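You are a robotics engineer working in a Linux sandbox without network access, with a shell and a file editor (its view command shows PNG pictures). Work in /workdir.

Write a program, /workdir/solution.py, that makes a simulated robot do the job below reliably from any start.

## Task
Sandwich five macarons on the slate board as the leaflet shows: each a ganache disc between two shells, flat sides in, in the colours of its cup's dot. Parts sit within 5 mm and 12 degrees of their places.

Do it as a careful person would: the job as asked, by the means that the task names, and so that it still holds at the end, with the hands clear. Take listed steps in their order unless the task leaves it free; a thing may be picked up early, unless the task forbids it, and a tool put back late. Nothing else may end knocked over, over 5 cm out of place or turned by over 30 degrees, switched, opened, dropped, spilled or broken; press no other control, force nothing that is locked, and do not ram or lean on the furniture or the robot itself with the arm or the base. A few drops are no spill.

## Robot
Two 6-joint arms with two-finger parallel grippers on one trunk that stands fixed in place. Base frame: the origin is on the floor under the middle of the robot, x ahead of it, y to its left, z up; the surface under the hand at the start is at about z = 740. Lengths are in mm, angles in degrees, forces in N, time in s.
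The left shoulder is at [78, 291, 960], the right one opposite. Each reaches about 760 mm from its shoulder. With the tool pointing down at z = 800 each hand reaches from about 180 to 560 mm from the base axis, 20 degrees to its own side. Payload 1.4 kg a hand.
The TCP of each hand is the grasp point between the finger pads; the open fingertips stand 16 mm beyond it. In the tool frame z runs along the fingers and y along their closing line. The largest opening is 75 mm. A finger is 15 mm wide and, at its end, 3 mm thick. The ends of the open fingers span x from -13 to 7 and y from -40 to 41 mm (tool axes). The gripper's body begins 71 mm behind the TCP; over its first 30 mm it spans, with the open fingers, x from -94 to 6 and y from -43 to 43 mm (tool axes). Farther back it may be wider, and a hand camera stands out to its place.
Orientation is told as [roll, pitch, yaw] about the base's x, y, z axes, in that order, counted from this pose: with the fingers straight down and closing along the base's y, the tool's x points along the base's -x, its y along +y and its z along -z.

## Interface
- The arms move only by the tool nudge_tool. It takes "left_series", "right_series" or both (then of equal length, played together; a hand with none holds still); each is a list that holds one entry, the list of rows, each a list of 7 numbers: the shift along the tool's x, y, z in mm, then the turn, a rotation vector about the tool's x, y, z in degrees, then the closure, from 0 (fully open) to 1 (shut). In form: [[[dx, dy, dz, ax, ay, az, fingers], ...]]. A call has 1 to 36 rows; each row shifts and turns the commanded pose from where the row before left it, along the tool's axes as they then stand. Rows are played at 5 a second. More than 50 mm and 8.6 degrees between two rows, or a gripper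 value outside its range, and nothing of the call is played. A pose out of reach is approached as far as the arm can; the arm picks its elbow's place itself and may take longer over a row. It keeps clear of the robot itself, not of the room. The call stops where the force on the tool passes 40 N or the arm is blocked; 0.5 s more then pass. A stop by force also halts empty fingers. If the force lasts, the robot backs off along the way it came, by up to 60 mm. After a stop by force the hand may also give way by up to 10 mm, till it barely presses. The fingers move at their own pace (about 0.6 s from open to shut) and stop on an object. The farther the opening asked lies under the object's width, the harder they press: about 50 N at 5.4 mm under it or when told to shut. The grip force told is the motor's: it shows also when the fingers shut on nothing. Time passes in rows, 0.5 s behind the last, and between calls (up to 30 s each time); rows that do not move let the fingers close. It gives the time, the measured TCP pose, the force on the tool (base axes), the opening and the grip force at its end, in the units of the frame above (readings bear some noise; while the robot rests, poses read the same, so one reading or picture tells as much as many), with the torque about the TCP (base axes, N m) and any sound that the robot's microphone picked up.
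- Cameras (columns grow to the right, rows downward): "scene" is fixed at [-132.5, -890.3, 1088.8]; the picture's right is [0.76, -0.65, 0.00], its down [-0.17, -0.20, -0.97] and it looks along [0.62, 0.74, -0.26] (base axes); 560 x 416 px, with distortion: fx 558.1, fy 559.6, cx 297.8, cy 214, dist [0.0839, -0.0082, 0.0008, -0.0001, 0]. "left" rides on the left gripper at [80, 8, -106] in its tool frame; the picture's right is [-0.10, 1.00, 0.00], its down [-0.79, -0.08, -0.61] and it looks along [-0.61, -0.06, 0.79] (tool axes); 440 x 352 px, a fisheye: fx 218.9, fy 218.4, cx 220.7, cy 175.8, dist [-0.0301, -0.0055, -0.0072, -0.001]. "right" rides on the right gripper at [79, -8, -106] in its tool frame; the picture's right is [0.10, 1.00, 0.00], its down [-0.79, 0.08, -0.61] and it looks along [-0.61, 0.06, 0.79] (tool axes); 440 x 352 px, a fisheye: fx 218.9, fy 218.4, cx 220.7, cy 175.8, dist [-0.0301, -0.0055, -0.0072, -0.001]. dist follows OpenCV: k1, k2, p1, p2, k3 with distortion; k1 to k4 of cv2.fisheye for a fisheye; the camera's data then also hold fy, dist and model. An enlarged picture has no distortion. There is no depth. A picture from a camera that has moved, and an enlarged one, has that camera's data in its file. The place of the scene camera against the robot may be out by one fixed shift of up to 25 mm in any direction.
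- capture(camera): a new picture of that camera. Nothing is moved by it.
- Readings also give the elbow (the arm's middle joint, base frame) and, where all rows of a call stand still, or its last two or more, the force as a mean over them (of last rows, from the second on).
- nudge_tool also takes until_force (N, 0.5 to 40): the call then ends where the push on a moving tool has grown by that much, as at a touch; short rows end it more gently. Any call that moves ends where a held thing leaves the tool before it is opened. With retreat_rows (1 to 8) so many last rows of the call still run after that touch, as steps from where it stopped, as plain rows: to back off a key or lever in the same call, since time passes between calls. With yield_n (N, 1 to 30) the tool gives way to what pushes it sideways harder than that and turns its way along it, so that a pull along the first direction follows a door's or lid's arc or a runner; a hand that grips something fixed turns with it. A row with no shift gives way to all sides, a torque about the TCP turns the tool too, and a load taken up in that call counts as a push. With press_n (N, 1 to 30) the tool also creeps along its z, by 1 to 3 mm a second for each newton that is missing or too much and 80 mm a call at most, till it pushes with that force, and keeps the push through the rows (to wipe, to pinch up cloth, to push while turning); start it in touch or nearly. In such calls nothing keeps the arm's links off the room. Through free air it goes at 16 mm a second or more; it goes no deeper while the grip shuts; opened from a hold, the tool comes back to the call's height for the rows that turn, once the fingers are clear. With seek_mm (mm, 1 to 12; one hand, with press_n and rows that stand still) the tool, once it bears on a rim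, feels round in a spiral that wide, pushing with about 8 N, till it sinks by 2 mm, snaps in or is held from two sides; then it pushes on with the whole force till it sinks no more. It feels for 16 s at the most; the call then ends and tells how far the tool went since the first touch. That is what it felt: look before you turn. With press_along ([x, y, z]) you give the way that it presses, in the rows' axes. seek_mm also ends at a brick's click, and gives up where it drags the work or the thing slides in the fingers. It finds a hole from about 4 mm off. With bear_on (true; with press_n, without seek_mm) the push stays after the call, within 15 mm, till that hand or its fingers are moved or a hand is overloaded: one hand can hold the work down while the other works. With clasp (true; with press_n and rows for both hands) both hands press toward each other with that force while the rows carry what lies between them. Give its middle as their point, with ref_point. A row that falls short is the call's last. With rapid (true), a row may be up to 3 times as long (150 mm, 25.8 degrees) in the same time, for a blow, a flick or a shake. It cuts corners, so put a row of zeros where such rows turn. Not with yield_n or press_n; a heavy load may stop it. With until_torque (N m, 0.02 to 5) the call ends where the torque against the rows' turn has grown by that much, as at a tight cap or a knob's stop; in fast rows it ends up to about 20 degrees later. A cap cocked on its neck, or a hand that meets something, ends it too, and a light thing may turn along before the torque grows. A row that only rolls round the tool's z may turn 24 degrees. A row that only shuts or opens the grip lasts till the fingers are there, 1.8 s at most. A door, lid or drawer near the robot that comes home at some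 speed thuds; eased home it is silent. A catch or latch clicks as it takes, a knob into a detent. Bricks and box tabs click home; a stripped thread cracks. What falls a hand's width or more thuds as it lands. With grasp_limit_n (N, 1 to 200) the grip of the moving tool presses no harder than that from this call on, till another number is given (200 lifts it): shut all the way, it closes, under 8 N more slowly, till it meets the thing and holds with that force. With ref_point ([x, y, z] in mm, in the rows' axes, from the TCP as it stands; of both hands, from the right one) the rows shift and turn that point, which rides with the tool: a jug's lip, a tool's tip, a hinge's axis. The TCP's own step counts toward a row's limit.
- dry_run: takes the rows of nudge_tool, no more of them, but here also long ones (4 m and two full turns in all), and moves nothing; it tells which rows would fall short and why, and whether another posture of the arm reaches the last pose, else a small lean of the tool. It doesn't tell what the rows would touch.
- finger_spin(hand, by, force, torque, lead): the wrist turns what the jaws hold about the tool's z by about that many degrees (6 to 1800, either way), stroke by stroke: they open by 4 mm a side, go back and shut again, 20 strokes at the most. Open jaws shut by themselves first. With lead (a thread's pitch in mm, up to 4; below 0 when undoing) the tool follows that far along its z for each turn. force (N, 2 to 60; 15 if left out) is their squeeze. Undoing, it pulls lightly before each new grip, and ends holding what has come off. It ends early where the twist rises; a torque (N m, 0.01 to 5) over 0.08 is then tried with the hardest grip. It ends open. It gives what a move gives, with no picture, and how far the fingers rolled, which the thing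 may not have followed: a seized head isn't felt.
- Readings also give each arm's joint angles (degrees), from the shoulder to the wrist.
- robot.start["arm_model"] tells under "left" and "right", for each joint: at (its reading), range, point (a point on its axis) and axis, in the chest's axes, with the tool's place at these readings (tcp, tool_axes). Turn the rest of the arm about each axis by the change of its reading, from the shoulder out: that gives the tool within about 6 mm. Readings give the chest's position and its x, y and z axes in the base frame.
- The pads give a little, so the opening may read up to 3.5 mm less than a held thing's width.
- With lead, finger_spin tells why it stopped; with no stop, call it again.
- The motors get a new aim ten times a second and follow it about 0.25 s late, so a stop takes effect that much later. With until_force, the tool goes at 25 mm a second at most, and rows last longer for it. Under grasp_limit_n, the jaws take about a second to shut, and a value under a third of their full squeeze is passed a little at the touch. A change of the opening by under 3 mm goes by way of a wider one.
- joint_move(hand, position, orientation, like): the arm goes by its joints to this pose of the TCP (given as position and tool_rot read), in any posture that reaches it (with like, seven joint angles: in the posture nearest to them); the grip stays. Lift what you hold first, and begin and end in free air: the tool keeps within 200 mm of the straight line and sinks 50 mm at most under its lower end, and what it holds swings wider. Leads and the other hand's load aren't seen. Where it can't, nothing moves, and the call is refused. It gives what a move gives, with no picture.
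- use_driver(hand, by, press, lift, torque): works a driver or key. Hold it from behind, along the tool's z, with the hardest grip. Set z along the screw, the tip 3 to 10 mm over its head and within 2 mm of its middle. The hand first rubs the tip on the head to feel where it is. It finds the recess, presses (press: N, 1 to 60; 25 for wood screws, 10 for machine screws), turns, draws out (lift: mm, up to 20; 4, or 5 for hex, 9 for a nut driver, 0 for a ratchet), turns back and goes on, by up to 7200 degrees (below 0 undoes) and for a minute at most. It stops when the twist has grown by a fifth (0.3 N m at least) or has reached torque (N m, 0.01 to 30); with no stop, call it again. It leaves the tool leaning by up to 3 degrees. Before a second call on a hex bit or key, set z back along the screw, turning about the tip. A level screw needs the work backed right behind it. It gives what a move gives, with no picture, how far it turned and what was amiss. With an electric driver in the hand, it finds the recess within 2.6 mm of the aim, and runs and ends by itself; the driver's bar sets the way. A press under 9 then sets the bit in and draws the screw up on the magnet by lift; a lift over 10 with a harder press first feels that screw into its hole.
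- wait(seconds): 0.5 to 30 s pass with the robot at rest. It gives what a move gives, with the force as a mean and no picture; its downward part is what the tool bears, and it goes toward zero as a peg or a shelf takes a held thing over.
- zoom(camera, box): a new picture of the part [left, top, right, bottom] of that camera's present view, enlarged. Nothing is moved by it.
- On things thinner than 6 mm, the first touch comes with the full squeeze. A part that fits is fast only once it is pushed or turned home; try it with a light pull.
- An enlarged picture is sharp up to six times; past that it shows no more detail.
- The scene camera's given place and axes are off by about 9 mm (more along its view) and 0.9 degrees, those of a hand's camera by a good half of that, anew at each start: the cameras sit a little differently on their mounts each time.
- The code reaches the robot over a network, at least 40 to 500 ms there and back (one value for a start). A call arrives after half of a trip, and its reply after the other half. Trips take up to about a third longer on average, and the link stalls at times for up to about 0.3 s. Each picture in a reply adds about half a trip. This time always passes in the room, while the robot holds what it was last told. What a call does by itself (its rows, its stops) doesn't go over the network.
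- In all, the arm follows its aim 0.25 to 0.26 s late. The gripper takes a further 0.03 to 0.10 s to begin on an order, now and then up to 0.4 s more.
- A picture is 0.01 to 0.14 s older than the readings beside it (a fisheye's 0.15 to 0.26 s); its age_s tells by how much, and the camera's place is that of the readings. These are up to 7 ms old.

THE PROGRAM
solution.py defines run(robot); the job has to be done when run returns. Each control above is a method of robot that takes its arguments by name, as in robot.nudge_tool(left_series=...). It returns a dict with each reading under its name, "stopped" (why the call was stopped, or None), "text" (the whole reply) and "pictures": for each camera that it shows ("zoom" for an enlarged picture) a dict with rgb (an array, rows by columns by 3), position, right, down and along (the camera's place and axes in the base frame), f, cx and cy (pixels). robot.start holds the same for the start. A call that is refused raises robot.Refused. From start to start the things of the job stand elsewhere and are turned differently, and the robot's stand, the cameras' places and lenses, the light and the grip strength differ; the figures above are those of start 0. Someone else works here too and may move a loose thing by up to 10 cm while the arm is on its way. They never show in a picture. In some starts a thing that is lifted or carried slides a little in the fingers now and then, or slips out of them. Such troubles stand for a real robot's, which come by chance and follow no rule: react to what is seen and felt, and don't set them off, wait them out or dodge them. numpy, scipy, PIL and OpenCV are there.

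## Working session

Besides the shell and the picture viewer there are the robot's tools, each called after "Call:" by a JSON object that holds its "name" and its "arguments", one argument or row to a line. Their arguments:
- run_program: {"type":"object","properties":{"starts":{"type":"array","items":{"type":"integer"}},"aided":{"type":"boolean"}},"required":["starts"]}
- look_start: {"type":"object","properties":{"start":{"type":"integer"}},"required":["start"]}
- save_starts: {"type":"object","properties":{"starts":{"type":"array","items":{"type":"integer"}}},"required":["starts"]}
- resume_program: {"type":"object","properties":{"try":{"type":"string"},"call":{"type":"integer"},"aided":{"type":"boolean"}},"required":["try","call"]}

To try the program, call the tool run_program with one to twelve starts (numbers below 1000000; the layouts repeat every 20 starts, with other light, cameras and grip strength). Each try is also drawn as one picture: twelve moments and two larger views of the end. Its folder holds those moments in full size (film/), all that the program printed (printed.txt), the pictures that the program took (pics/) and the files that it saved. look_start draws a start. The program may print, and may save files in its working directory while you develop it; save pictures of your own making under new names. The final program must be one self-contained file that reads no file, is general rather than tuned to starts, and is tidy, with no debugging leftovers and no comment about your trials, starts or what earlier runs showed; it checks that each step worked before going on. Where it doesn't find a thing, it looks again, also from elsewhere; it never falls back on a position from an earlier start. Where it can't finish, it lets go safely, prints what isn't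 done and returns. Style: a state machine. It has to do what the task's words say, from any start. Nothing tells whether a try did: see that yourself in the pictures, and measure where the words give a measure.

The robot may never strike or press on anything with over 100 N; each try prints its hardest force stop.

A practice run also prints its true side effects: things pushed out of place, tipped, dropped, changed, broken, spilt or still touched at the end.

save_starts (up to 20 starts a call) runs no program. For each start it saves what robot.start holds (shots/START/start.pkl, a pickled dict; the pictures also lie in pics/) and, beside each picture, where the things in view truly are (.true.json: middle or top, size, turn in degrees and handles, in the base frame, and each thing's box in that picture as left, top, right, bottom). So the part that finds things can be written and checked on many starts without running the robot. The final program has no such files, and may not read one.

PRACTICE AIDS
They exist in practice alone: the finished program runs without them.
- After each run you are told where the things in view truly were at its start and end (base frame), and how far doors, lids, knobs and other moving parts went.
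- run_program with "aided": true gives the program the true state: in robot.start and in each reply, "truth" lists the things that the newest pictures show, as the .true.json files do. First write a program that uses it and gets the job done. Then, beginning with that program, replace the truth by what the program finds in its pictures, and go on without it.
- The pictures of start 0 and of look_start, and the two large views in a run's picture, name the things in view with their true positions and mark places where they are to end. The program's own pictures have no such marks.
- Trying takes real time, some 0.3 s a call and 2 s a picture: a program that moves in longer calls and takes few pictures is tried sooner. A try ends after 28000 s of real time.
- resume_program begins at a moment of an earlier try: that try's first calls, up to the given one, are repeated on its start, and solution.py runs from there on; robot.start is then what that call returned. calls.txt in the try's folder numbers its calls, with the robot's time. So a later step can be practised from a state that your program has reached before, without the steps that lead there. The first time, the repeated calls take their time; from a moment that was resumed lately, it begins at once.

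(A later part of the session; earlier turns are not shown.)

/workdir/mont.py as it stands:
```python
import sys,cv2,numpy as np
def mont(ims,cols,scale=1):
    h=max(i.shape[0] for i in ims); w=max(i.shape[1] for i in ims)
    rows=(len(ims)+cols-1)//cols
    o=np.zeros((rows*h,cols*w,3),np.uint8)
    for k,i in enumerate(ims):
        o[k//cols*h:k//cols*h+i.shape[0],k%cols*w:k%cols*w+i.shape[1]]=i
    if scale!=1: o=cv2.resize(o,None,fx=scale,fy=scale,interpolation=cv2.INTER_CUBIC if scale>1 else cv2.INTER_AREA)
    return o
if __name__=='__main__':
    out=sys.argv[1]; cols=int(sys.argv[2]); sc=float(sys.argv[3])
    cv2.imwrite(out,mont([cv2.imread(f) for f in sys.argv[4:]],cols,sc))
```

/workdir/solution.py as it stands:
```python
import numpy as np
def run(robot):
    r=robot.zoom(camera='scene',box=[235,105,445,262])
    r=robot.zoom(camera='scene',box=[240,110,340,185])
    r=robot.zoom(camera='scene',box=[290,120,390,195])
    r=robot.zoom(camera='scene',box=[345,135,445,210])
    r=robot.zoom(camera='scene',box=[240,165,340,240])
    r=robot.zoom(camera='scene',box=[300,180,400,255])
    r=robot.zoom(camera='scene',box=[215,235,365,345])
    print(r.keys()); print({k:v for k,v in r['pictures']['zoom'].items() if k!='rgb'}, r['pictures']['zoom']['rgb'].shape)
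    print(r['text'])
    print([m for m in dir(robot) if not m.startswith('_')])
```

View /workdir/v/a.png

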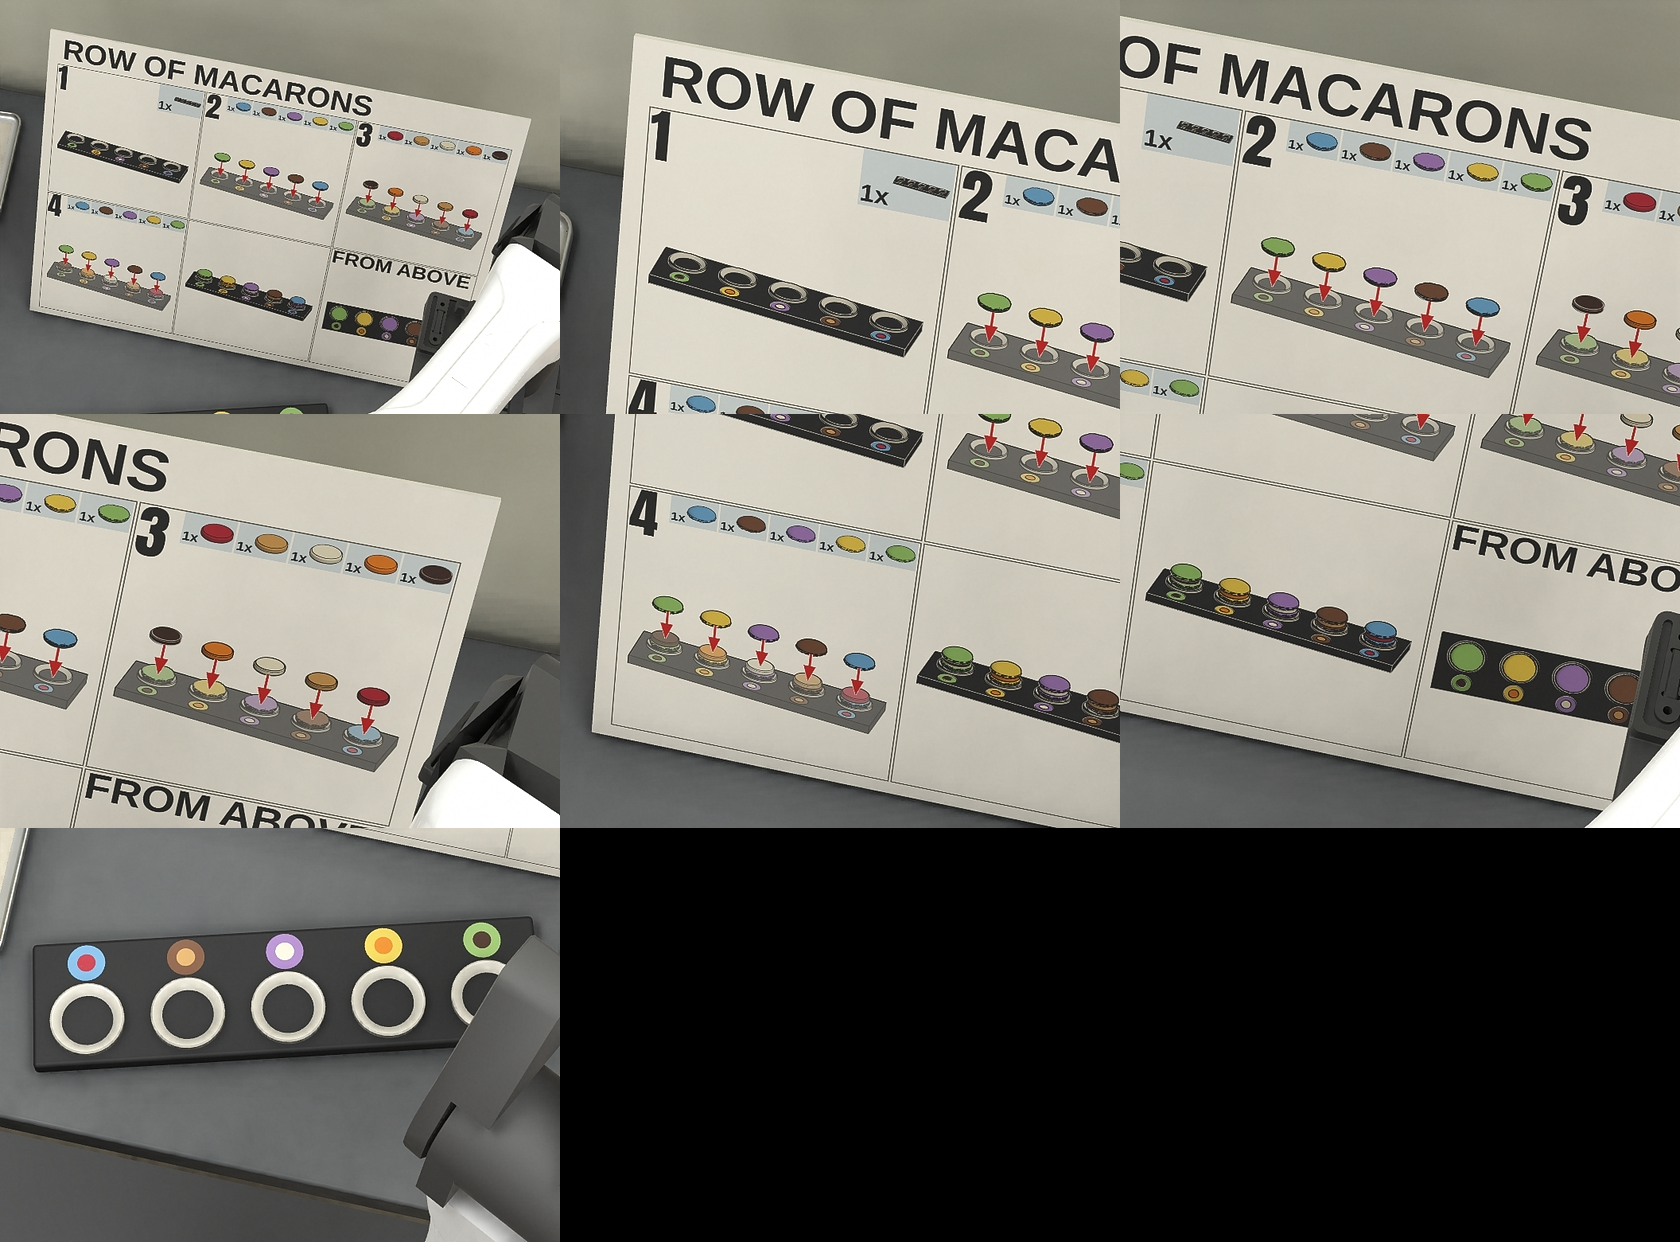

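View /workdir/runs/002_start6/film.png

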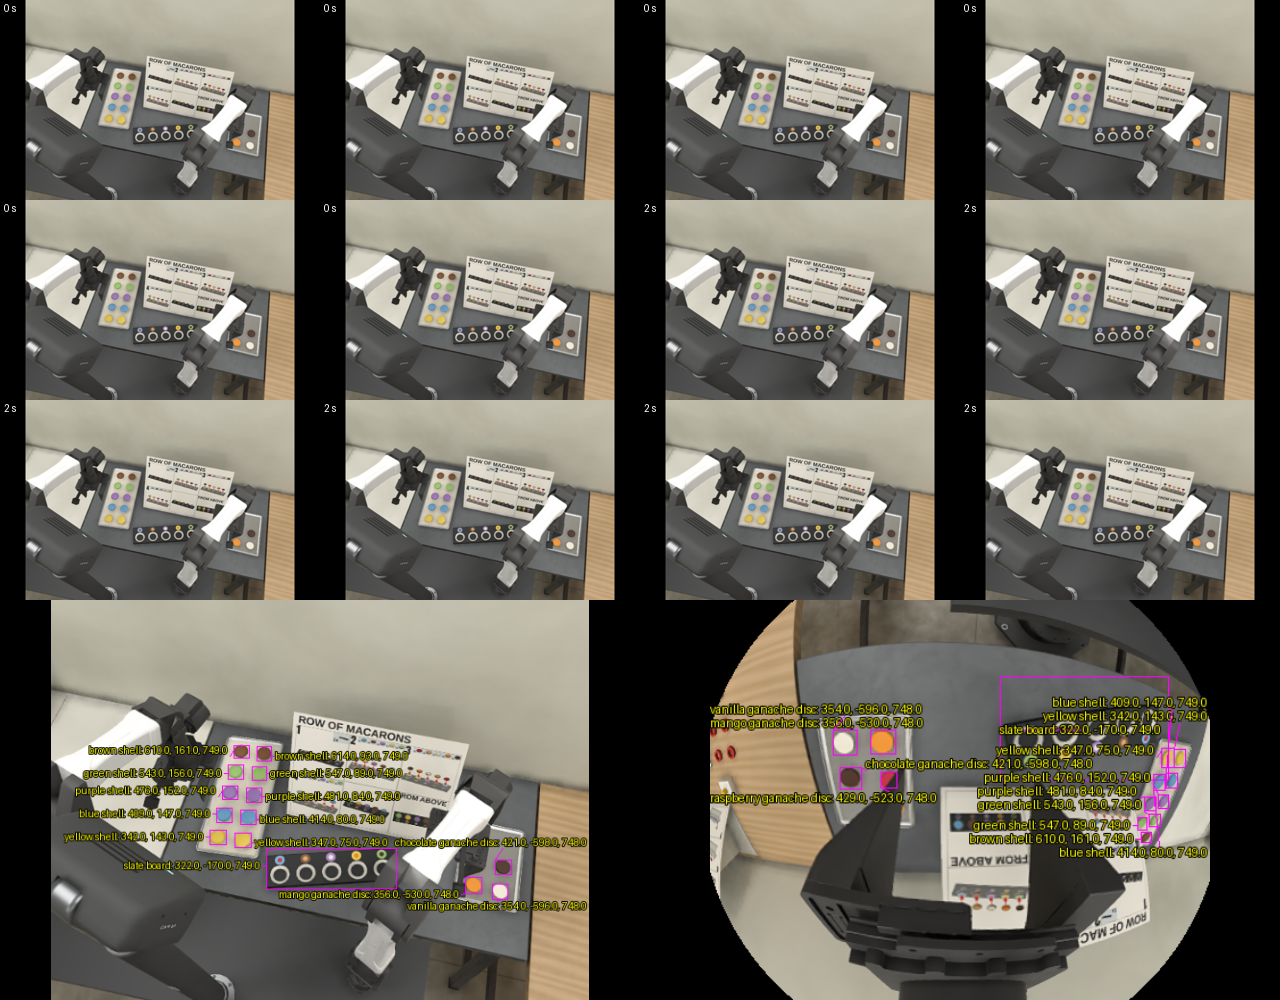

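```bash
cd /workdir; cat > kin.py <<'E'
import numpy as np,pickle
from scipy.spatial.transform import Rotation as Rot
R0=np.diag([-1.,1,-1])
class Arm:
    def __init__(s,m,chest):
        idx=[0,1,3,4,5,6]
        s.at=np.array(m['at'])[idx]; s.rng=np.array(m['range'])[idx]
        s.pt=np.array(m['point'])[idx]+chest; s.ax=np.array(m['axis'])[idx]; s.ax/=np.linalg.norm(s.ax,axis=1)[:,None]
        s.tcp=np.array(m['tcp'])+chest
        U,_,V=np.linalg.svd(np.array(m['tool_axes']).T); s.R=U@V
    def fk(s,q,full=False):
        R=np.eye(3); t=np.zeros(3); P=[];A=[]
        Rs=Rot.from_rotvec(s.ax*np.radians(q-s.at)[:,None]).as_matrix()
        for i in range(6):
            P.append(R@s.pt[i]+t); A.append(R@s.ax[i])
            t=t+R@(s.pt[i]-Rs[i]@s.pt[i]); R=R@Rs[i]
        p=R@s.tcp+t; Rt=R@s.R
        if full: return p,Rt,np.array(P),np.array(A)
        return p,Rt
    def ik(s,p,R,q0=None,margin=0,it=40):
        q=(s.at if q0 is None else q0).copy()
        for k in range(it):
            pp,RR,P,A=s.fk(q,True)
            e=np.r_[p-pp,200*Rot.from_matrix(R@RR.T).as_rotvec()]
            if np.linalg.norm(e)<0.05: break
            J=np.r_[np.cross(A,pp-P).T,200*A.T]
            dq=np.degrees(np.linalg.solve(J.T@J+20*np.eye(6),J.T@e))
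            dq*=min(1,25/np.abs(dq).max())
            q=np.clip(q+dq,s.rng[:,0]+margin,s.rng[:,1]-margin)
        return q,np.linalg.norm(e)
def ori(yaw,pitch):
    return Rot.from_euler('z',yaw,degrees=True).as_matrix()@Rot.from_euler('y',-pitch,degrees=True).as_matrix()@R0
def load(s):
    d=pickle.load(open(f'shots/{s}/start.pkl','rb'))
    c=np.array(d['chest position'])
    return d,{h:Arm(d['arm_model'][h],c) for h in ('left','right')}
E
cat > t1.py <<'E'
from kin import *
d,A=load(0)
a=A['left']
print(ori(0,30)[:,2])
for s in (3,9):
    d2,_=load(s)
    for h in ('left','right'):
        q=np.array(d2[h+'_joint angles'])[[0,1,3,4,5,6]]
        print(A[h].fk(q)[0],d2[h+'_position'])
for pitch in (-40,-30,-20,-10,0,10,15,20,25,30,35,40,45):
    o=[]
    for yaw in (0,30,45,60,75,90,100,110,120):
        q=a.at.copy(); best=0
        for r in range(300,800,5):
            q,e=a.ik(np.array([60+r,300,762.]),ori(yaw,pitch),q,margin=2)
            if e<0.5: best=r; bq=q
            elif best: break
        o.append(best)
    print(pitch,o)
for r in range(200,560,40):
    print(r,a.ik(np.array([60+r,300,762.]),ori(0,0))[0].round(),a.ik(np.array([60+r,300,820.]),ori(0,0))[0].round())
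E
python3 t1.py
```

```text
[ 0.5        0.        -0.8660254]
[336.32674329 207.76321643 958.62276483] [336.5, 207.6, 958.6]
[ 280.60751361 -432.94081894  957.77248289] [280.5, -433.1, 957.7]
[356.54867611 174.73989128 957.37122408] [356.7, 174.4, 958.0]
[ 268.98665091  -57.12535962 1005.12012258] [269.1, -57.0, 1005.2]
-40 [0, 320, 345, 390, 440, 500, 535, 570, 610]
-30 [350, 370, 395, 425, 470, 510, 540, 570, 600]
-20 [400, 415, 435, 460, 490, 520, 540, 565, 585]
-10 [445, 455, 470, 485, 505, 525, 540, 555, 570]
0 [490, 495, 500, 510, 520, 530, 540, 545, 555]
10 [530, 530, 530, 530, 530, 530, 535, 535, 0]
15 [550, 550, 545, 540, 535, 530, 530, 525, 0]
20 [575, 570, 560, 555, 540, 530, 525, 515, 0]
25 [595, 585, 575, 565, 545, 530, 520, 505, 0]
30 [615, 605, 590, 570, 550, 525, 510, 0, 0]
35 [635, 620, 605, 580, 555, 525, 500, 0, 0]
40 [655, 640, 620, 590, 555, 520, 490, 0, 0]
45 [675, 655, 630, 600, 560, 515, 0, 0, 0]
200 [  0.  18. 141.  21.  90.   0.] [  0.   7. 137.  36.  90.   0.]
240 [  0.  24. 131.  24.  90.   0.] [  0.  14. 127.  38.  90.   0.]
280 [  0.  30. 121.  29.  90.   0.] [  0.  22. 117.  41.  90.   0.]
320 [  0.  37. 109.  34.  90.   0.] [  0.  29. 106.  45.  90.   0.]
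360 [ 0. 43. 97. 40. 90.  0.] [ 0. 37. 93. 50. 90.  0.]
400 [ 0. 51. 82. 47. 90.  0.] [ 0. 45. 79. 56. 90.  0.]
440 [ 0. 60. 65. 55. 90.  0.] [ 0. 55. 60. 65. 90.  0.]
480 [ 0. 74. 37. 69. 90.  0.] [ 0. 74. 24. 82. 90.  0.]
520 [ 0. 79. 27. 74. 90.  0.] [ 0. 73. 27. 77. 90.  0.]
```

```bash
cd /workdir; cat > exp_base.py <<'E'
import numpy as np, pickle, time, json
from scipy.spatial.transform import Rotation as Rot
R0=np.diag([-1.,1,-1])
def ori(yaw,pitch):
    return Rot.from_euler('z',yaw,degrees=True).as_matrix()@Rot.from_euler('y',-pitch,degrees=True).as_matrix()@R0
def pose(r,h):
    return np.array(r[h+'_position'],float),Rot.from_euler('xyz',r[h+'_tool_rot'],degrees=True).as_matrix()@R0
def rows_to(p0,R_0,p1,R1,g,step=40,ang=8,n=None):
    rv=Rot.from_matrix(R_0.T@R1).as_rotvec()
    n=n or int(max(1,np.ceil(np.linalg.norm(p1-p0)/step),np.ceil(np.degrees(np.linalg.norm(rv))/ang)))
    rows=[];R=R_0
    for i in range(n):
        rows.append([*map(float,R.T@(p1-p0)/n),*map(float,np.degrees(rv)/n),g])
        R=R@Rot.from_rotvec(rv/n).as_matrix()
    return rows
LOG=[]
class H:
    def __init__(s,robot,h):
        s.robot=robot;s.h=h;s.p,s.R=pose(robot.start,h);s.g=0.
    def go(s,p,R=None,g=None,hold=0,step=40,**kw):
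        p=np.array(p,float); R=s.R if R is None else R
        if g is not None: s.g=g
        rows=rows_to(s.p,s.R,p,R,s.g,step)+[[0,0,0,0,0,0,s.g]]*hold
        r=s.robot.nudge_tool(**{s.h+'_series':[rows]},**kw)
        s.p,s.R=p,R
        pm,Rm=pose(r,s.h)
        print(s.h,'cmd',p.round(1),'err',(pm-p).round(1),'rot',np.degrees(Rot.from_matrix(Rm@R.T).as_rotvec()).round(1),'F',r[s.h+'_wrist_force'],'w',r[s.h+'_grip_width'],r[s.h+'_grasp_force'],'t',r['clock'],r['stopped'],list(r.get('pictures',{})))
        LOG.append(('go',s.h,p,R,r))
        s.r=r
        return r
def save():
    pickle.dump(LOG,open('log.pkl','wb'))
E
cat exp_base.py > solution.py; cat >> solution.py <<'E'
def run(robot):
    L=H(robot,'left');R=H(robot,'right')
    T=robot.start['truth']; print(T[:2])
    y=[t for t in T if t['name']=='yellow shell' and t['tilt']>90][0]['centre']
    t0=time.time()
    r=L.go([y[0],y[1]+34,830],ori(0,0)); print(r['text']); print(time.time()-t0)
    r=L.go(L.p)
    r=L.go(L.p+[2,0,0])
    r=L.go(L.p+[2,0,0])
    r=L.go(L.p+[2,0,0])
    r=L.go(L.p+[-2,0,0])
    r=L.go(L.p+[-2,0,0])
    r=L.go(L.p+[-2,0,0])
    r=L.go(L.p+[-2,0,0])
    r=L.go([y[0],y[1]+34,790],ori(0,0))
    t0=time.time()
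    z=robot.zoom(camera='left',box=[130,90,310,234]); print(time.time()-t0, z['text'], {k:v for k,v in z['pictures']['zoom'].items() if k!='rgb'})
    r=L.go([y[0]-30,y[1]+34,790],ori(0,35))
    z=robot.zoom(camera='left',box=[130,90,310,234])
    z=robot.zoom(camera='left',box=[0,0,440,352]);print({k:v for k,v in z['pictures']['zoom'].items() if k!='rgb'})
    z=robot.capture(camera='scene')
    b=[t for t in T if t['name']=='slate board'][0]['centre']
    r=R.go([b[0]-30,b[1],860],ori(0,10))
    r=R.go([b[0]-30,b[1],800],ori(0,30))
    z=robot.zoom(camera='right',box=[130,90,310,234])
    z=robot.capture(camera='scene')
    z=robot.zoom(camera='scene',box=[180,130,400,330])
    save()
E
```

```text
(no output)
```

Call:
{"name": "run_program", "arguments": {
  "starts": [0],
  "aided": true
}}

```text
start 0: the program ran to its end; ended at 19 s after 20 calls; force stops 0; side effects: none; picture: runs/003_start0/film.png
truly, at the start (base frame, mm): slate board middle [382.0, -238.0, 749.0], turned -107.0 degrees; green shell middle [515.0, 88.0, 749.0], turned 85.0 degrees; chocolate ganache disc middle [464.0, -582.0, 748.0], turned -105.0 degrees; green shell middle [522.0, 156.0, 749.0], turned -95.0 degrees; yellow shell middle [315.0, 108.0, 749.0], turned 85.0 degrees; mango ganache disc middle [401.0, -506.0, 748.0], turned -103.0 degrees; yellow shell middle [322.0, 175.0, 749.0], turned -95.0 degrees; purple shell middle [449.0, 95.0, 749.0], turned 85.0 degrees; vanilla ganache disc middle [399.0, -564.0, 748.0], turned -105.0 degrees; purple shell middle [455.0, 162.0, 749.0], turned -95.0 degrees; brown shell middle [582.0, 82.0, 749.0], turned 85.0 degrees; caramel ganache disc middle [546.0, -535.0, 748.0], turned -105.0 degrees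; brown shell middle [589.0, 150.0, 749.0], turned -95.0 degrees; blue shell middle [382.0, 101.0, 749.0], turned 85.0 degrees; raspberry ganache disc middle [481.0, -518.0, 748.0], turned -105.0 degrees; blue shell middle [388.0, 169.0, 749.0], turned -95.0 degrees
truly, at the end (base frame, mm): slate board middle [328.0, -260.0, 749.0], turned -108.0 degrees; green shell middle [515.0, 88.0, 749.0], turned 85.0 degrees; chocolate ganache disc middle [464.0, -582.0, 748.0], turned -105.0 degrees; green shell middle [522.0, 156.0, 749.0], turned -95.0 degrees; yellow shell middle [315.0, 108.0, 749.0], turned 85.0 degrees; mango ganache disc middle [401.0, -506.0, 748.0], turned -103.0 degrees; yellow shell middle [322.0, 175.0, 749.0], turned -95.0 degrees; purple shell middle [449.0, 95.0, 749.0], turned 85.0 degrees; vanilla ganache disc middle [399.0, -564.0, 748.0], turned -105.0 degrees; purple shell middle [455.0, 162.0, 749.0], turned -95.0 degrees; brown shell middle [582.0, 82.0, 749.0], turned 85.0 degrees; caramel ganache disc middle [546.0, -535.0, 748.0], turned -105.0 degrees; brown shell middle [589.0, 150.0, 749.0], turned -95.0 degrees; blue shell middle [382.0, 101.0, 749.0], turned 85.0 degrees; raspberry ganache disc middle [481.0, -518.0, 748.0], turned -105.0 degrees; blue shell middle [388.0, 169.0, 749.0], turned -95.0 degrees
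0.01, -0.05]
left_grip_width: 74.9
left_grasp_force: 0.0
left_joint angles: [27.7, 22.3, 0.0, 113.1, 45.8, 90.3, 27.1]
left_elbow: [166.0, 244.2, 1204.0]
right_position: [273.8, -436.9, 956.4]
right_tool_rot: [-0.3, 0.6, -0.5]
right_wrist_force: [0.6, -0.1, -0.2]
right_ft_torque: [-0.03, 0.01, -0.01]
right_grip_width: 74.9
right_grasp_force: 0.1
right_joint angles: [-27.7, 5.0, 0.0, 104.8, 70.6, 90.6, -27.2]
right_elbow: [97.9, -319.9, 1223.0]
left joints allow a turn about the tool's z of: [150.0, -90.0]
chest position: [-0.1, 0.1, 959.9]
chest axes: [[1.0, 0.0, 0.0], [0.0, 1.0, 0.0], [0.0, 0.0, 1.0]]
1.7240209579467773
left cmd [315. 142. 830.] err [-2.   3.1  1. ] rot [ 0.3 -0.2 -0.6] F [-0.5, 1.1, 0.2] w 74.9 0.1 t 2.8 None []
left cmd [317. 142. 830.] err [-2.3  2.4  0.7] rot [ 0.3 -0.2 -0.5] F [-2.2, 1.1, 0.8] w 74.9 0.0 t 3.8 None []
left cmd [319. 142. 830.] err [-1.   1.9  0.8] rot [ 0.2 -0.4 -0.4] F [-0.8, 0.8, 0.4] w 74.9 0.1 t 4.8 None []
left cmd [321. 142. 830.] err [-0.3  1.2  0.5] rot [ 0.1 -0.5 -0.3] F [-1.9, 0.5, 0.8] w 74.9 0.0 t 5.7 None []
left cmd [319. 142. 830.] err [1.3 0.4 0.4] rot [ 0.1 -0.5 -0.4] F [0.0, -0.1, 0.2] w 74.9 0.2 t 6.7 None []
left cmd [317. 142. 830.] err [ 0.7  1.2 -0.4] rot [ 0.3 -0.2 -0.5] F [2.0, -0.1, -0.5] w 74.9 0.1 t 7.7 None []
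left cmd [315. 142. 830.] err [-0.3  1.  -1.1] rot [ 0.4  0.1 -0.6] F [1.3, -0.1, -0.5] w 74.9 0.1 t 8.6 None []
left cmd [313. 142. 830.] err [-1.4  1.6 -1. ] rot [ 0.5  0.2 -0.6] F [0.8, -0.9, -0.2] w 74.9 0.0 t 9.6 None []
left cmd [315. 142. 790.] err [-3.2  2.2  2.8] rot [ 0.6  0.4 -0.5] F [-0.1, 0.7, 1.0] w 74.9 0.0 t 10.8 None []
1.620553970336914 2.15 times; it has an f, cx and cy of its own {'position': array([234.1, 151.2, 899.3]), 'right': array([0.1051, 0.9944, 0.0038]), 'down': array([ 0.7851, -0.0853,  0.6135]), 'along': array([ 0.6104, -0.0615, -0.7897]), 'f': 469.6, 'cx': 221.7, 'cy': 256.3, 'age_s': 0.239}
left cmd [285. 142. 790.] err [ 6.7  0.7 -0.9] rot [ 0.4 14.1 -0.8] F [0.9, -1.2, -1.1] w 74.9 0.0 t 12.7 None []
{'position': array([180.9, 151.6, 860.4]), 'right': array([0.1022, 0.994 , 0.0378]), 'down': array([ 0.5074, -0.0847,  0.8575]), 'along': array([ 0.8557, -0.0684, -0.513 ]), 'f': 102.6, 'cx': 219.8, 'cy': 219.8, 'age_s': 0.231}
right cmd [ 352. -238.  860.] err [-2.9  2.   1.2] rot [0.5 0.5 1.1] F [-1.0, -0.1, 0.2] w 74.9 0.0 t 15.9 None []
right cmd [ 352. -238.  800.] err [-3.9  2.3 -0.4] rot [0.2 1.3 0.5] F [1.4, 0.6, 0.0] w 74.9 0.0 t 17.4 None []
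```

```bash
cd /workdir; head -c 1800 runs/003_start0/printed.txt; ls runs/003_start0 runs/003_start0/pics; python3 - <<'E'
import pickle
L=pickle.load(open('runs/003_start0/log.pkl','rb'))
print(L[-3][-1]['text'])
print(L[-3][-1].keys())
E
python3 mont.py v/a.png 3 1 runs/003_start0/pics/0[012][0-9]_{zoom,scene}.png
```

```text
[{'name': 'slate board', 'centre': [382.0, -238.0, 749.0], 'size': [336.0, 86.0, 19.0], 'yaw': -107.0, 'tilt': 0, 'foot_top_z': [740.0, 759.0]}, {'name': 'green shell', 'centre': [515.0, 88.0, 749.0], 'size': [41.0, 41.0, 10.0], 'yaw': 85.0, 'tilt': 180, 'foot_top_z': [744.0, 754.0]}]
left cmd [315. 142. 830.] err [-6.2  5.6  2.4] rot [ 0.8  0.9 -0.6] F [-0.3, -0.2, 0.1] w 74.9 0.0 t 1.9 None []
clock: 1.9
left_position: [308.8, 147.6, 832.4]
left_tool_rot: [0.8, 0.9, -0.6]
left_wrist_force: [-0.3, -0.2, 0.1]
left_ft_torque: [0.0, 0.01, -0.05]
left_grip_width: 74.9
left_grasp_force: 0.0
left_joint angles: [27.7, 22.3, 0.0, 113.1, 45.8, 90.3, 27.1]
left_elbow: [166.0, 244.2, 1204.0]
right_position: [273.8, -436.9, 956.4]
right_tool_rot: [-0.3, 0.6, -0.5]
right_wrist_force: [0.6, -0.1, -0.2]
right_ft_torque: [-0.03, 0.01, -0.01]
right_grip_width: 74.9
right_grasp_force: 0.1
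right_joint angles: [-27.7, 5.0, 0.0, 104.8, 70.6, 90.6, -27.2]
right_elbow: [97.9, -319.9, 1223.0]
left joints allow a turn about the tool's z of: [150.0, -90.0]
chest position: [-0.1, 0.1, 959.9]
chest axes: [[1.0, 0.0, 0.0], [0.0, 1.0, 0.0], [0.0, 0.0, 1.0]]
1.7240209579467773
left cmd [315. 142. 830.] err [-2.   3.1  1. ] rot [ 0.3 -0.2 -0.6] F [-0.5, 1.1, 0.2] w 74.9 0.1 t 2.8 None []
left cmd [317. 142. 830.] err [-2.3  2.4  0.7] rot [ 0.3 -0.2 -0.5] F [-2.2, 1.1, 0.8] w 74.9 0.0 t 3.8 None []
left cmd [319. 142. 830.] err [-1.   1.9  0.8] rot [ 0.2 -0.4 -0.4] F [-0.8, 0.8, 0.4] w 74.9 0.1 t 4.8 None []
left cmd [321. 142. 830.] err [-0.3  1.2  0.5] rot [ 0.1 -0.5 -0.3] F [-1.9, 0.5, 0.8] w 74.9 0.0 t 5.7 None []
left cmd [319. 142. 830.] err [1.3 0.4 0.4] rot [ 0.1 -0.5 -0.4] F [0.0, -0.1, 0.2] w 74.9 0.2 t 6.7 None []
left cmd [317. 142. 830.] err [ 0.7  1.2 -0.4] rot [ 0.3 -0.2 -0.5] F [2.0, -runs/003_start0:
calls.txt
film
film.png
log.pkl
pics
printed.txt
solution.py

runs/003_start0/pics:
000_left.json
000_left.png
000_right.json
000_right.png
000_scene.json
000_scene.png
013_zoom.json
013_zoom.png
015_zoom.json
015_zoom.png
016_zoom.json
016_zoom.png
017_scene.json
017_scene.png
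020_zoom.json
020_zoom.png
021_scene.json
021_scene.png
022_zoom.json
022_zoom.png
clock: 12.7
left_position: [291.7, 142.7, 789.1]
left_tool_rot: [0.3, -20.9, -0.9]
left_wrist_force: [0.9, -1.2, -1.1]
left_ft_torque: [0.01, 0.0, -0.03]
left_grip_width: 74.9
left_grasp_force: 0.0
left_joint angles: [36.5, 11.9, 0.0, 139.8, 11.2, 102.2, 33.7]
left_elbow: [120.1, 256.0, 1218.1]
left hand out of reach, approached as far as the arm can: row 4 (row 4: the arm would meet the robot's body; short by 4.0 mm and 6.0 degrees)
right_position: [273.8, -436.9, 956.4]
right_tool_rot: [-0.3, 0.6, -0.5]
right_wrist_force: [0.1, 0.0, -0.2]
right_ft_torque: [0.02, -0.01, -0.02]
right_grip_width: 74.9
right_grasp_force: 0.2
right_joint angles: [-27.7, 5.0, 0.0, 104.8, 70.6, 90.6, -27.2]
right_elbow: [97.9, -319.9, 1223.0]
left joints allow a turn about the tool's z of: [160.0, -80.0]
chest position: [-0.1, 0.1, 959.9]
chest axes: [[1.0, 0.0, 0.0], [0.0, 1.0, 0.0], [0.0, 0.0, 1.0]]
dict_keys(['stopped', 'text', 'clock', 'left_position', 'left_tool_rot', 'left_wrist_force', 'left_ft_torque', 'left_grip_width', 'left_grasp_force', 'left_joint angles', 'left_elbow', 'left hand out of reach, approached as far as the arm can', 'right_position', 'right_tool_rot', 'right_wrist_force', 'right_ft_torque', 'right_grip_width', 'right_grasp_force', 'right_joint angles', 'right_elbow', "left joints allow a turn about the tool's z of", 'chest position', 'chest axes', 'truth', 'pictures'])
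```

View /workdir/v/a.png

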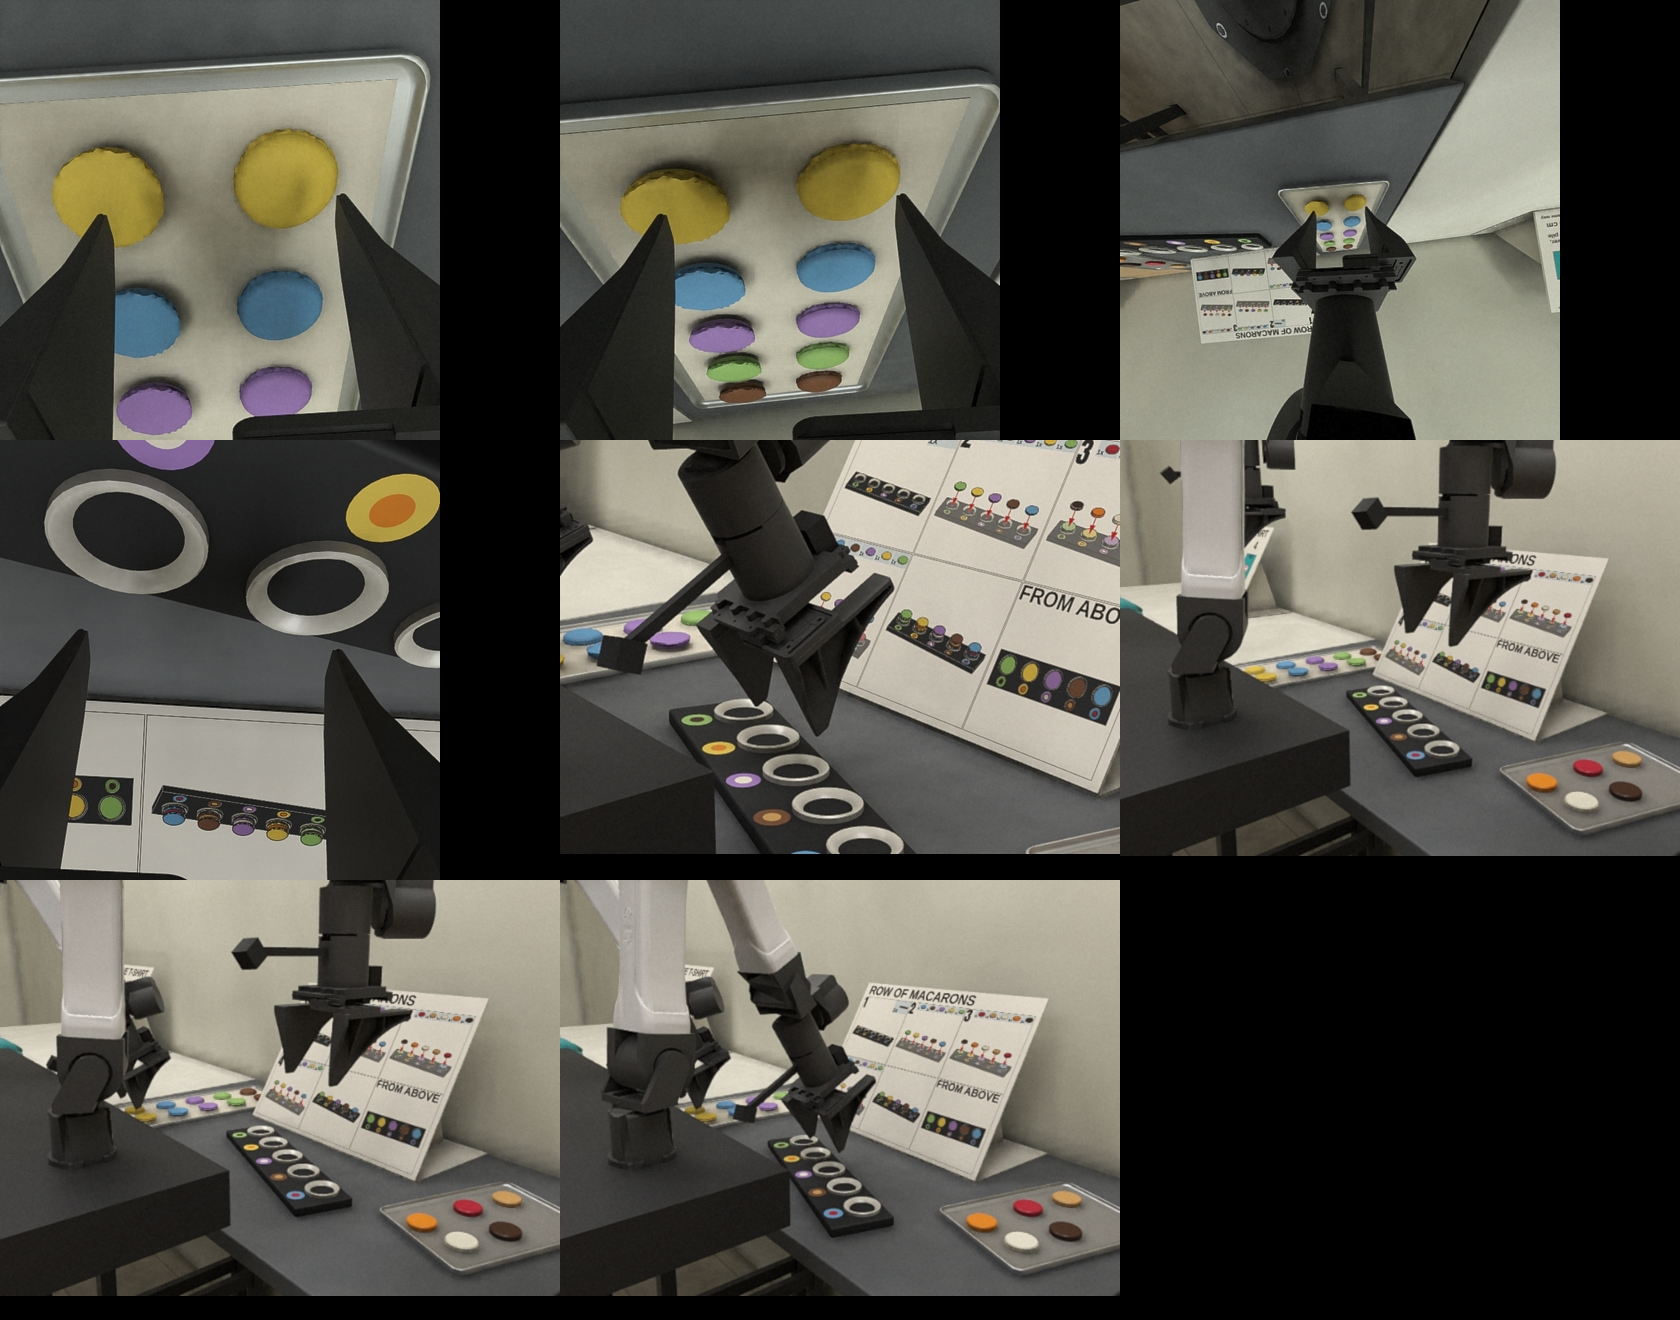

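```bash
cd /workdir; python3 - <<'E'
from kin import *
from exp_base import pose
for s in range(0,20,2):
    d,A=load(s)
    o=[]
    for h in ('left','right'):
        p,R=pose(d,h); c=d['pictures'][h]
        Rc=R.T@np.array([c['right'],c['down'],c['along']]).T
        o+= [(R.T@(c['position']-p)).round(1),Rc[:,2].round(3),c['f'],c['cx'],c['cy']]
    print(s,*o, d['pictures']['left']['dist'],d['pictures']['left']['rgb'].shape)
E
cat exp_base.py > solution.py; cat >> solution.py <<'E'
def run(robot):
    L=H(robot,'left');R=H(robot,'right')
    T=robot.start['truth']
    def find(n,flip=None):
        return np.array([t for t in T if t['name'].startswith(n) and (flip is None or (t['tilt']>90)==flip)][0]['centre'])
    def snap(A,boxes=((110,70,330,246),)):
        r=robot.capture(camera=A.h); LOG.append(('pic',A.h,A.r,r))
        for b in boxes:
            r=robot.zoom(camera=A.h,box=list(b)); LOG.append(('zoom',A.h,A.r,r))
    y=(find('yellow',True)+find('yellow',False))/2
    e=(find('brown',True)+find('brown',False))/2
    S=np.array([60,300])
    def az(p,S): return np.degrees(np.arctan2(p[1]-S[1],p[0]-S[0]))
    for f,z,yaw,pitch in [(0.25,900,0,0),(0.25,850,0,0),(0.1,800,0,0),(0.1,800,-40,0),(0.1,800,30,0),(0.3,800,-20,0),(0.3,800,-20,20),(0.5,800,-20,10),(0.5,800,-20,30),(0.75,800,-20,25),(0.75,800,-20,40),(0.95,800,-20,40),(0.6,790,-20,45)]:
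        p=y+(e-y)*f; p[2]=z
        L.go(p,ori(yaw,pitch),hold=3); snap(L)
    for b in [(150,100,220,170),(220,100,290,170),(185,130,255,200)]:
        r=robot.zoom(camera='left',box=list(b)); LOG.append(('zoom','left',L.r,r))
    L.go([400,200,900],ori(0,10))
    b=find('slate')
    g=(find('mango')+find('choc'))/2
    for dx,dy,z,yaw,pitch in [(0,0,900,0,0),(0,0,850,0,0),(20,30,800,0,0),(20,30,800,40,0),(20,30,800,-30,0),(30,20,800,0,20),(80,20,800,0,22)]:
        R.go([g[0]+dx,g[1]+dy,z],ori(yaw,pitch),hold=3); snap(R)
    R.go([g[0]-30,g[1]+100,900],ori(0,10))
    R.go([b[0]-60,b[1],900],ori(0,10),hold=3); snap(R)
    T=LOG[-1][-1]['truth']; b=find('slate')
    for dx,dy,z,yaw,pitch in [(-30,0,850,0,10),(-10,-110,810,0,10),(-10,-50,810,0,10),(-10,0,810,0,10),(-10,50,810,0,10),(-10,110,810,0,10),(-10,110,810,35,10),(-10,110,810,35,30),(-10,0,810,60,30),(-10,0,810,60,0)]:
        R.go([b[0]+dx,b[1]+dy,z],ori(yaw,pitch),hold=3); snap(R)
    save()
E
```

```text
0 [  80.2    8.  -107.4] [-0.61 -0.06  0.79] 218.9 220.7 175.8 [  80.1   -7.7 -107.4] [-0.609  0.059  0.791] 218.9 220.7 175.8 [-0.0301 -0.0055 -0.0072 -0.001 ] (352, 440, 3)
2 [  79.6    8.1 -107.4] [-0.608 -0.059  0.792] 218.9 220.7 175.8 [  79.8   -7.6 -107.6] [-0.608  0.06   0.792] 218.9 220.7 175.8 [-0.0301 -0.0055 -0.0072 -0.001 ] (352, 440, 3)
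4 [  80.     7.9 -107.2] [-0.609 -0.06   0.791] 218.9 220.7 175.8 [  79.9   -7.9 -107. ] [-0.609  0.06   0.791] 218.9 220.7 175.8 [-0.0301 -0.0055 -0.0072 -0.001 ] (352, 440, 3)
6 [  79.3    8.4 -107.7] [-0.61  -0.059  0.79 ] 218.9 220.7 175.8 [  79.4   -7.2 -107.4] [-0.61  0.06  0.79] 218.9 220.7 175.8 [-0.0301 -0.0055 -0.0072 -0.001 ] (352, 440, 3)
8 [  79.3    8.1 -107.2] [-0.609 -0.058  0.791] 218.9 220.7 175.8 [  79.5   -7.6 -107.2] [-0.609  0.061  0.791] 218.9 220.7 175.8 [-0.0301 -0.0055 -0.0072 -0.001 ] (352, 440, 3)
10 [  79.4    7.7 -107.5] [-0.61  -0.059  0.791] 218.9 220.7 175.8 [  78.9   -7.9 -107.6] [-0.609  0.061  0.791] 218.9 220.7 175.8 [-0.0301 -0.0055 -0.0072 -0.001 ] (352, 440, 3)
12 [  79.3    7.4 -107.4] [-0.609 -0.057  0.791] 218.9 220.7 175.8 [  79.4   -8.4 -107.6] [-0.609  0.061  0.791] 218.9 220.7 175.8 [-0.0301 -0.0055 -0.0072 -0.001 ] (352, 440, 3)
14 [  79.3    7.6 -107.2] [-0.611 -0.06   0.789] 218.9 220.7 175.8 [  79.4   -7.2 -107.5] [-0.61   0.059  0.79 ] 218.9 220.7 175.8 [-0.0301 -0.0055 -0.0072 -0.001 ] (352, 440, 3)
16 [  79.9    7.7 -107.3] [-0.61  -0.059  0.79 ] 218.9 220.7 175.8 [  80.1   -8.4 -107.5] [-0.609  0.06   0.79 ] 218.9 220.7 175.8 [-0.0301 -0.0055 -0.0072 -0.001 ] (352, 440, 3)
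18 [  79.5    8.2 -107.3] [-0.611 -0.059  0.79 ] 218.9 220.7 175.8 [  79.8   -7.5 -107.3] [-0.609  0.059  0.791] 218.9 220.7 175.8 [-0.0301 -0.0055 -0.0072 -0.001 ] (352, 440, 3)
```

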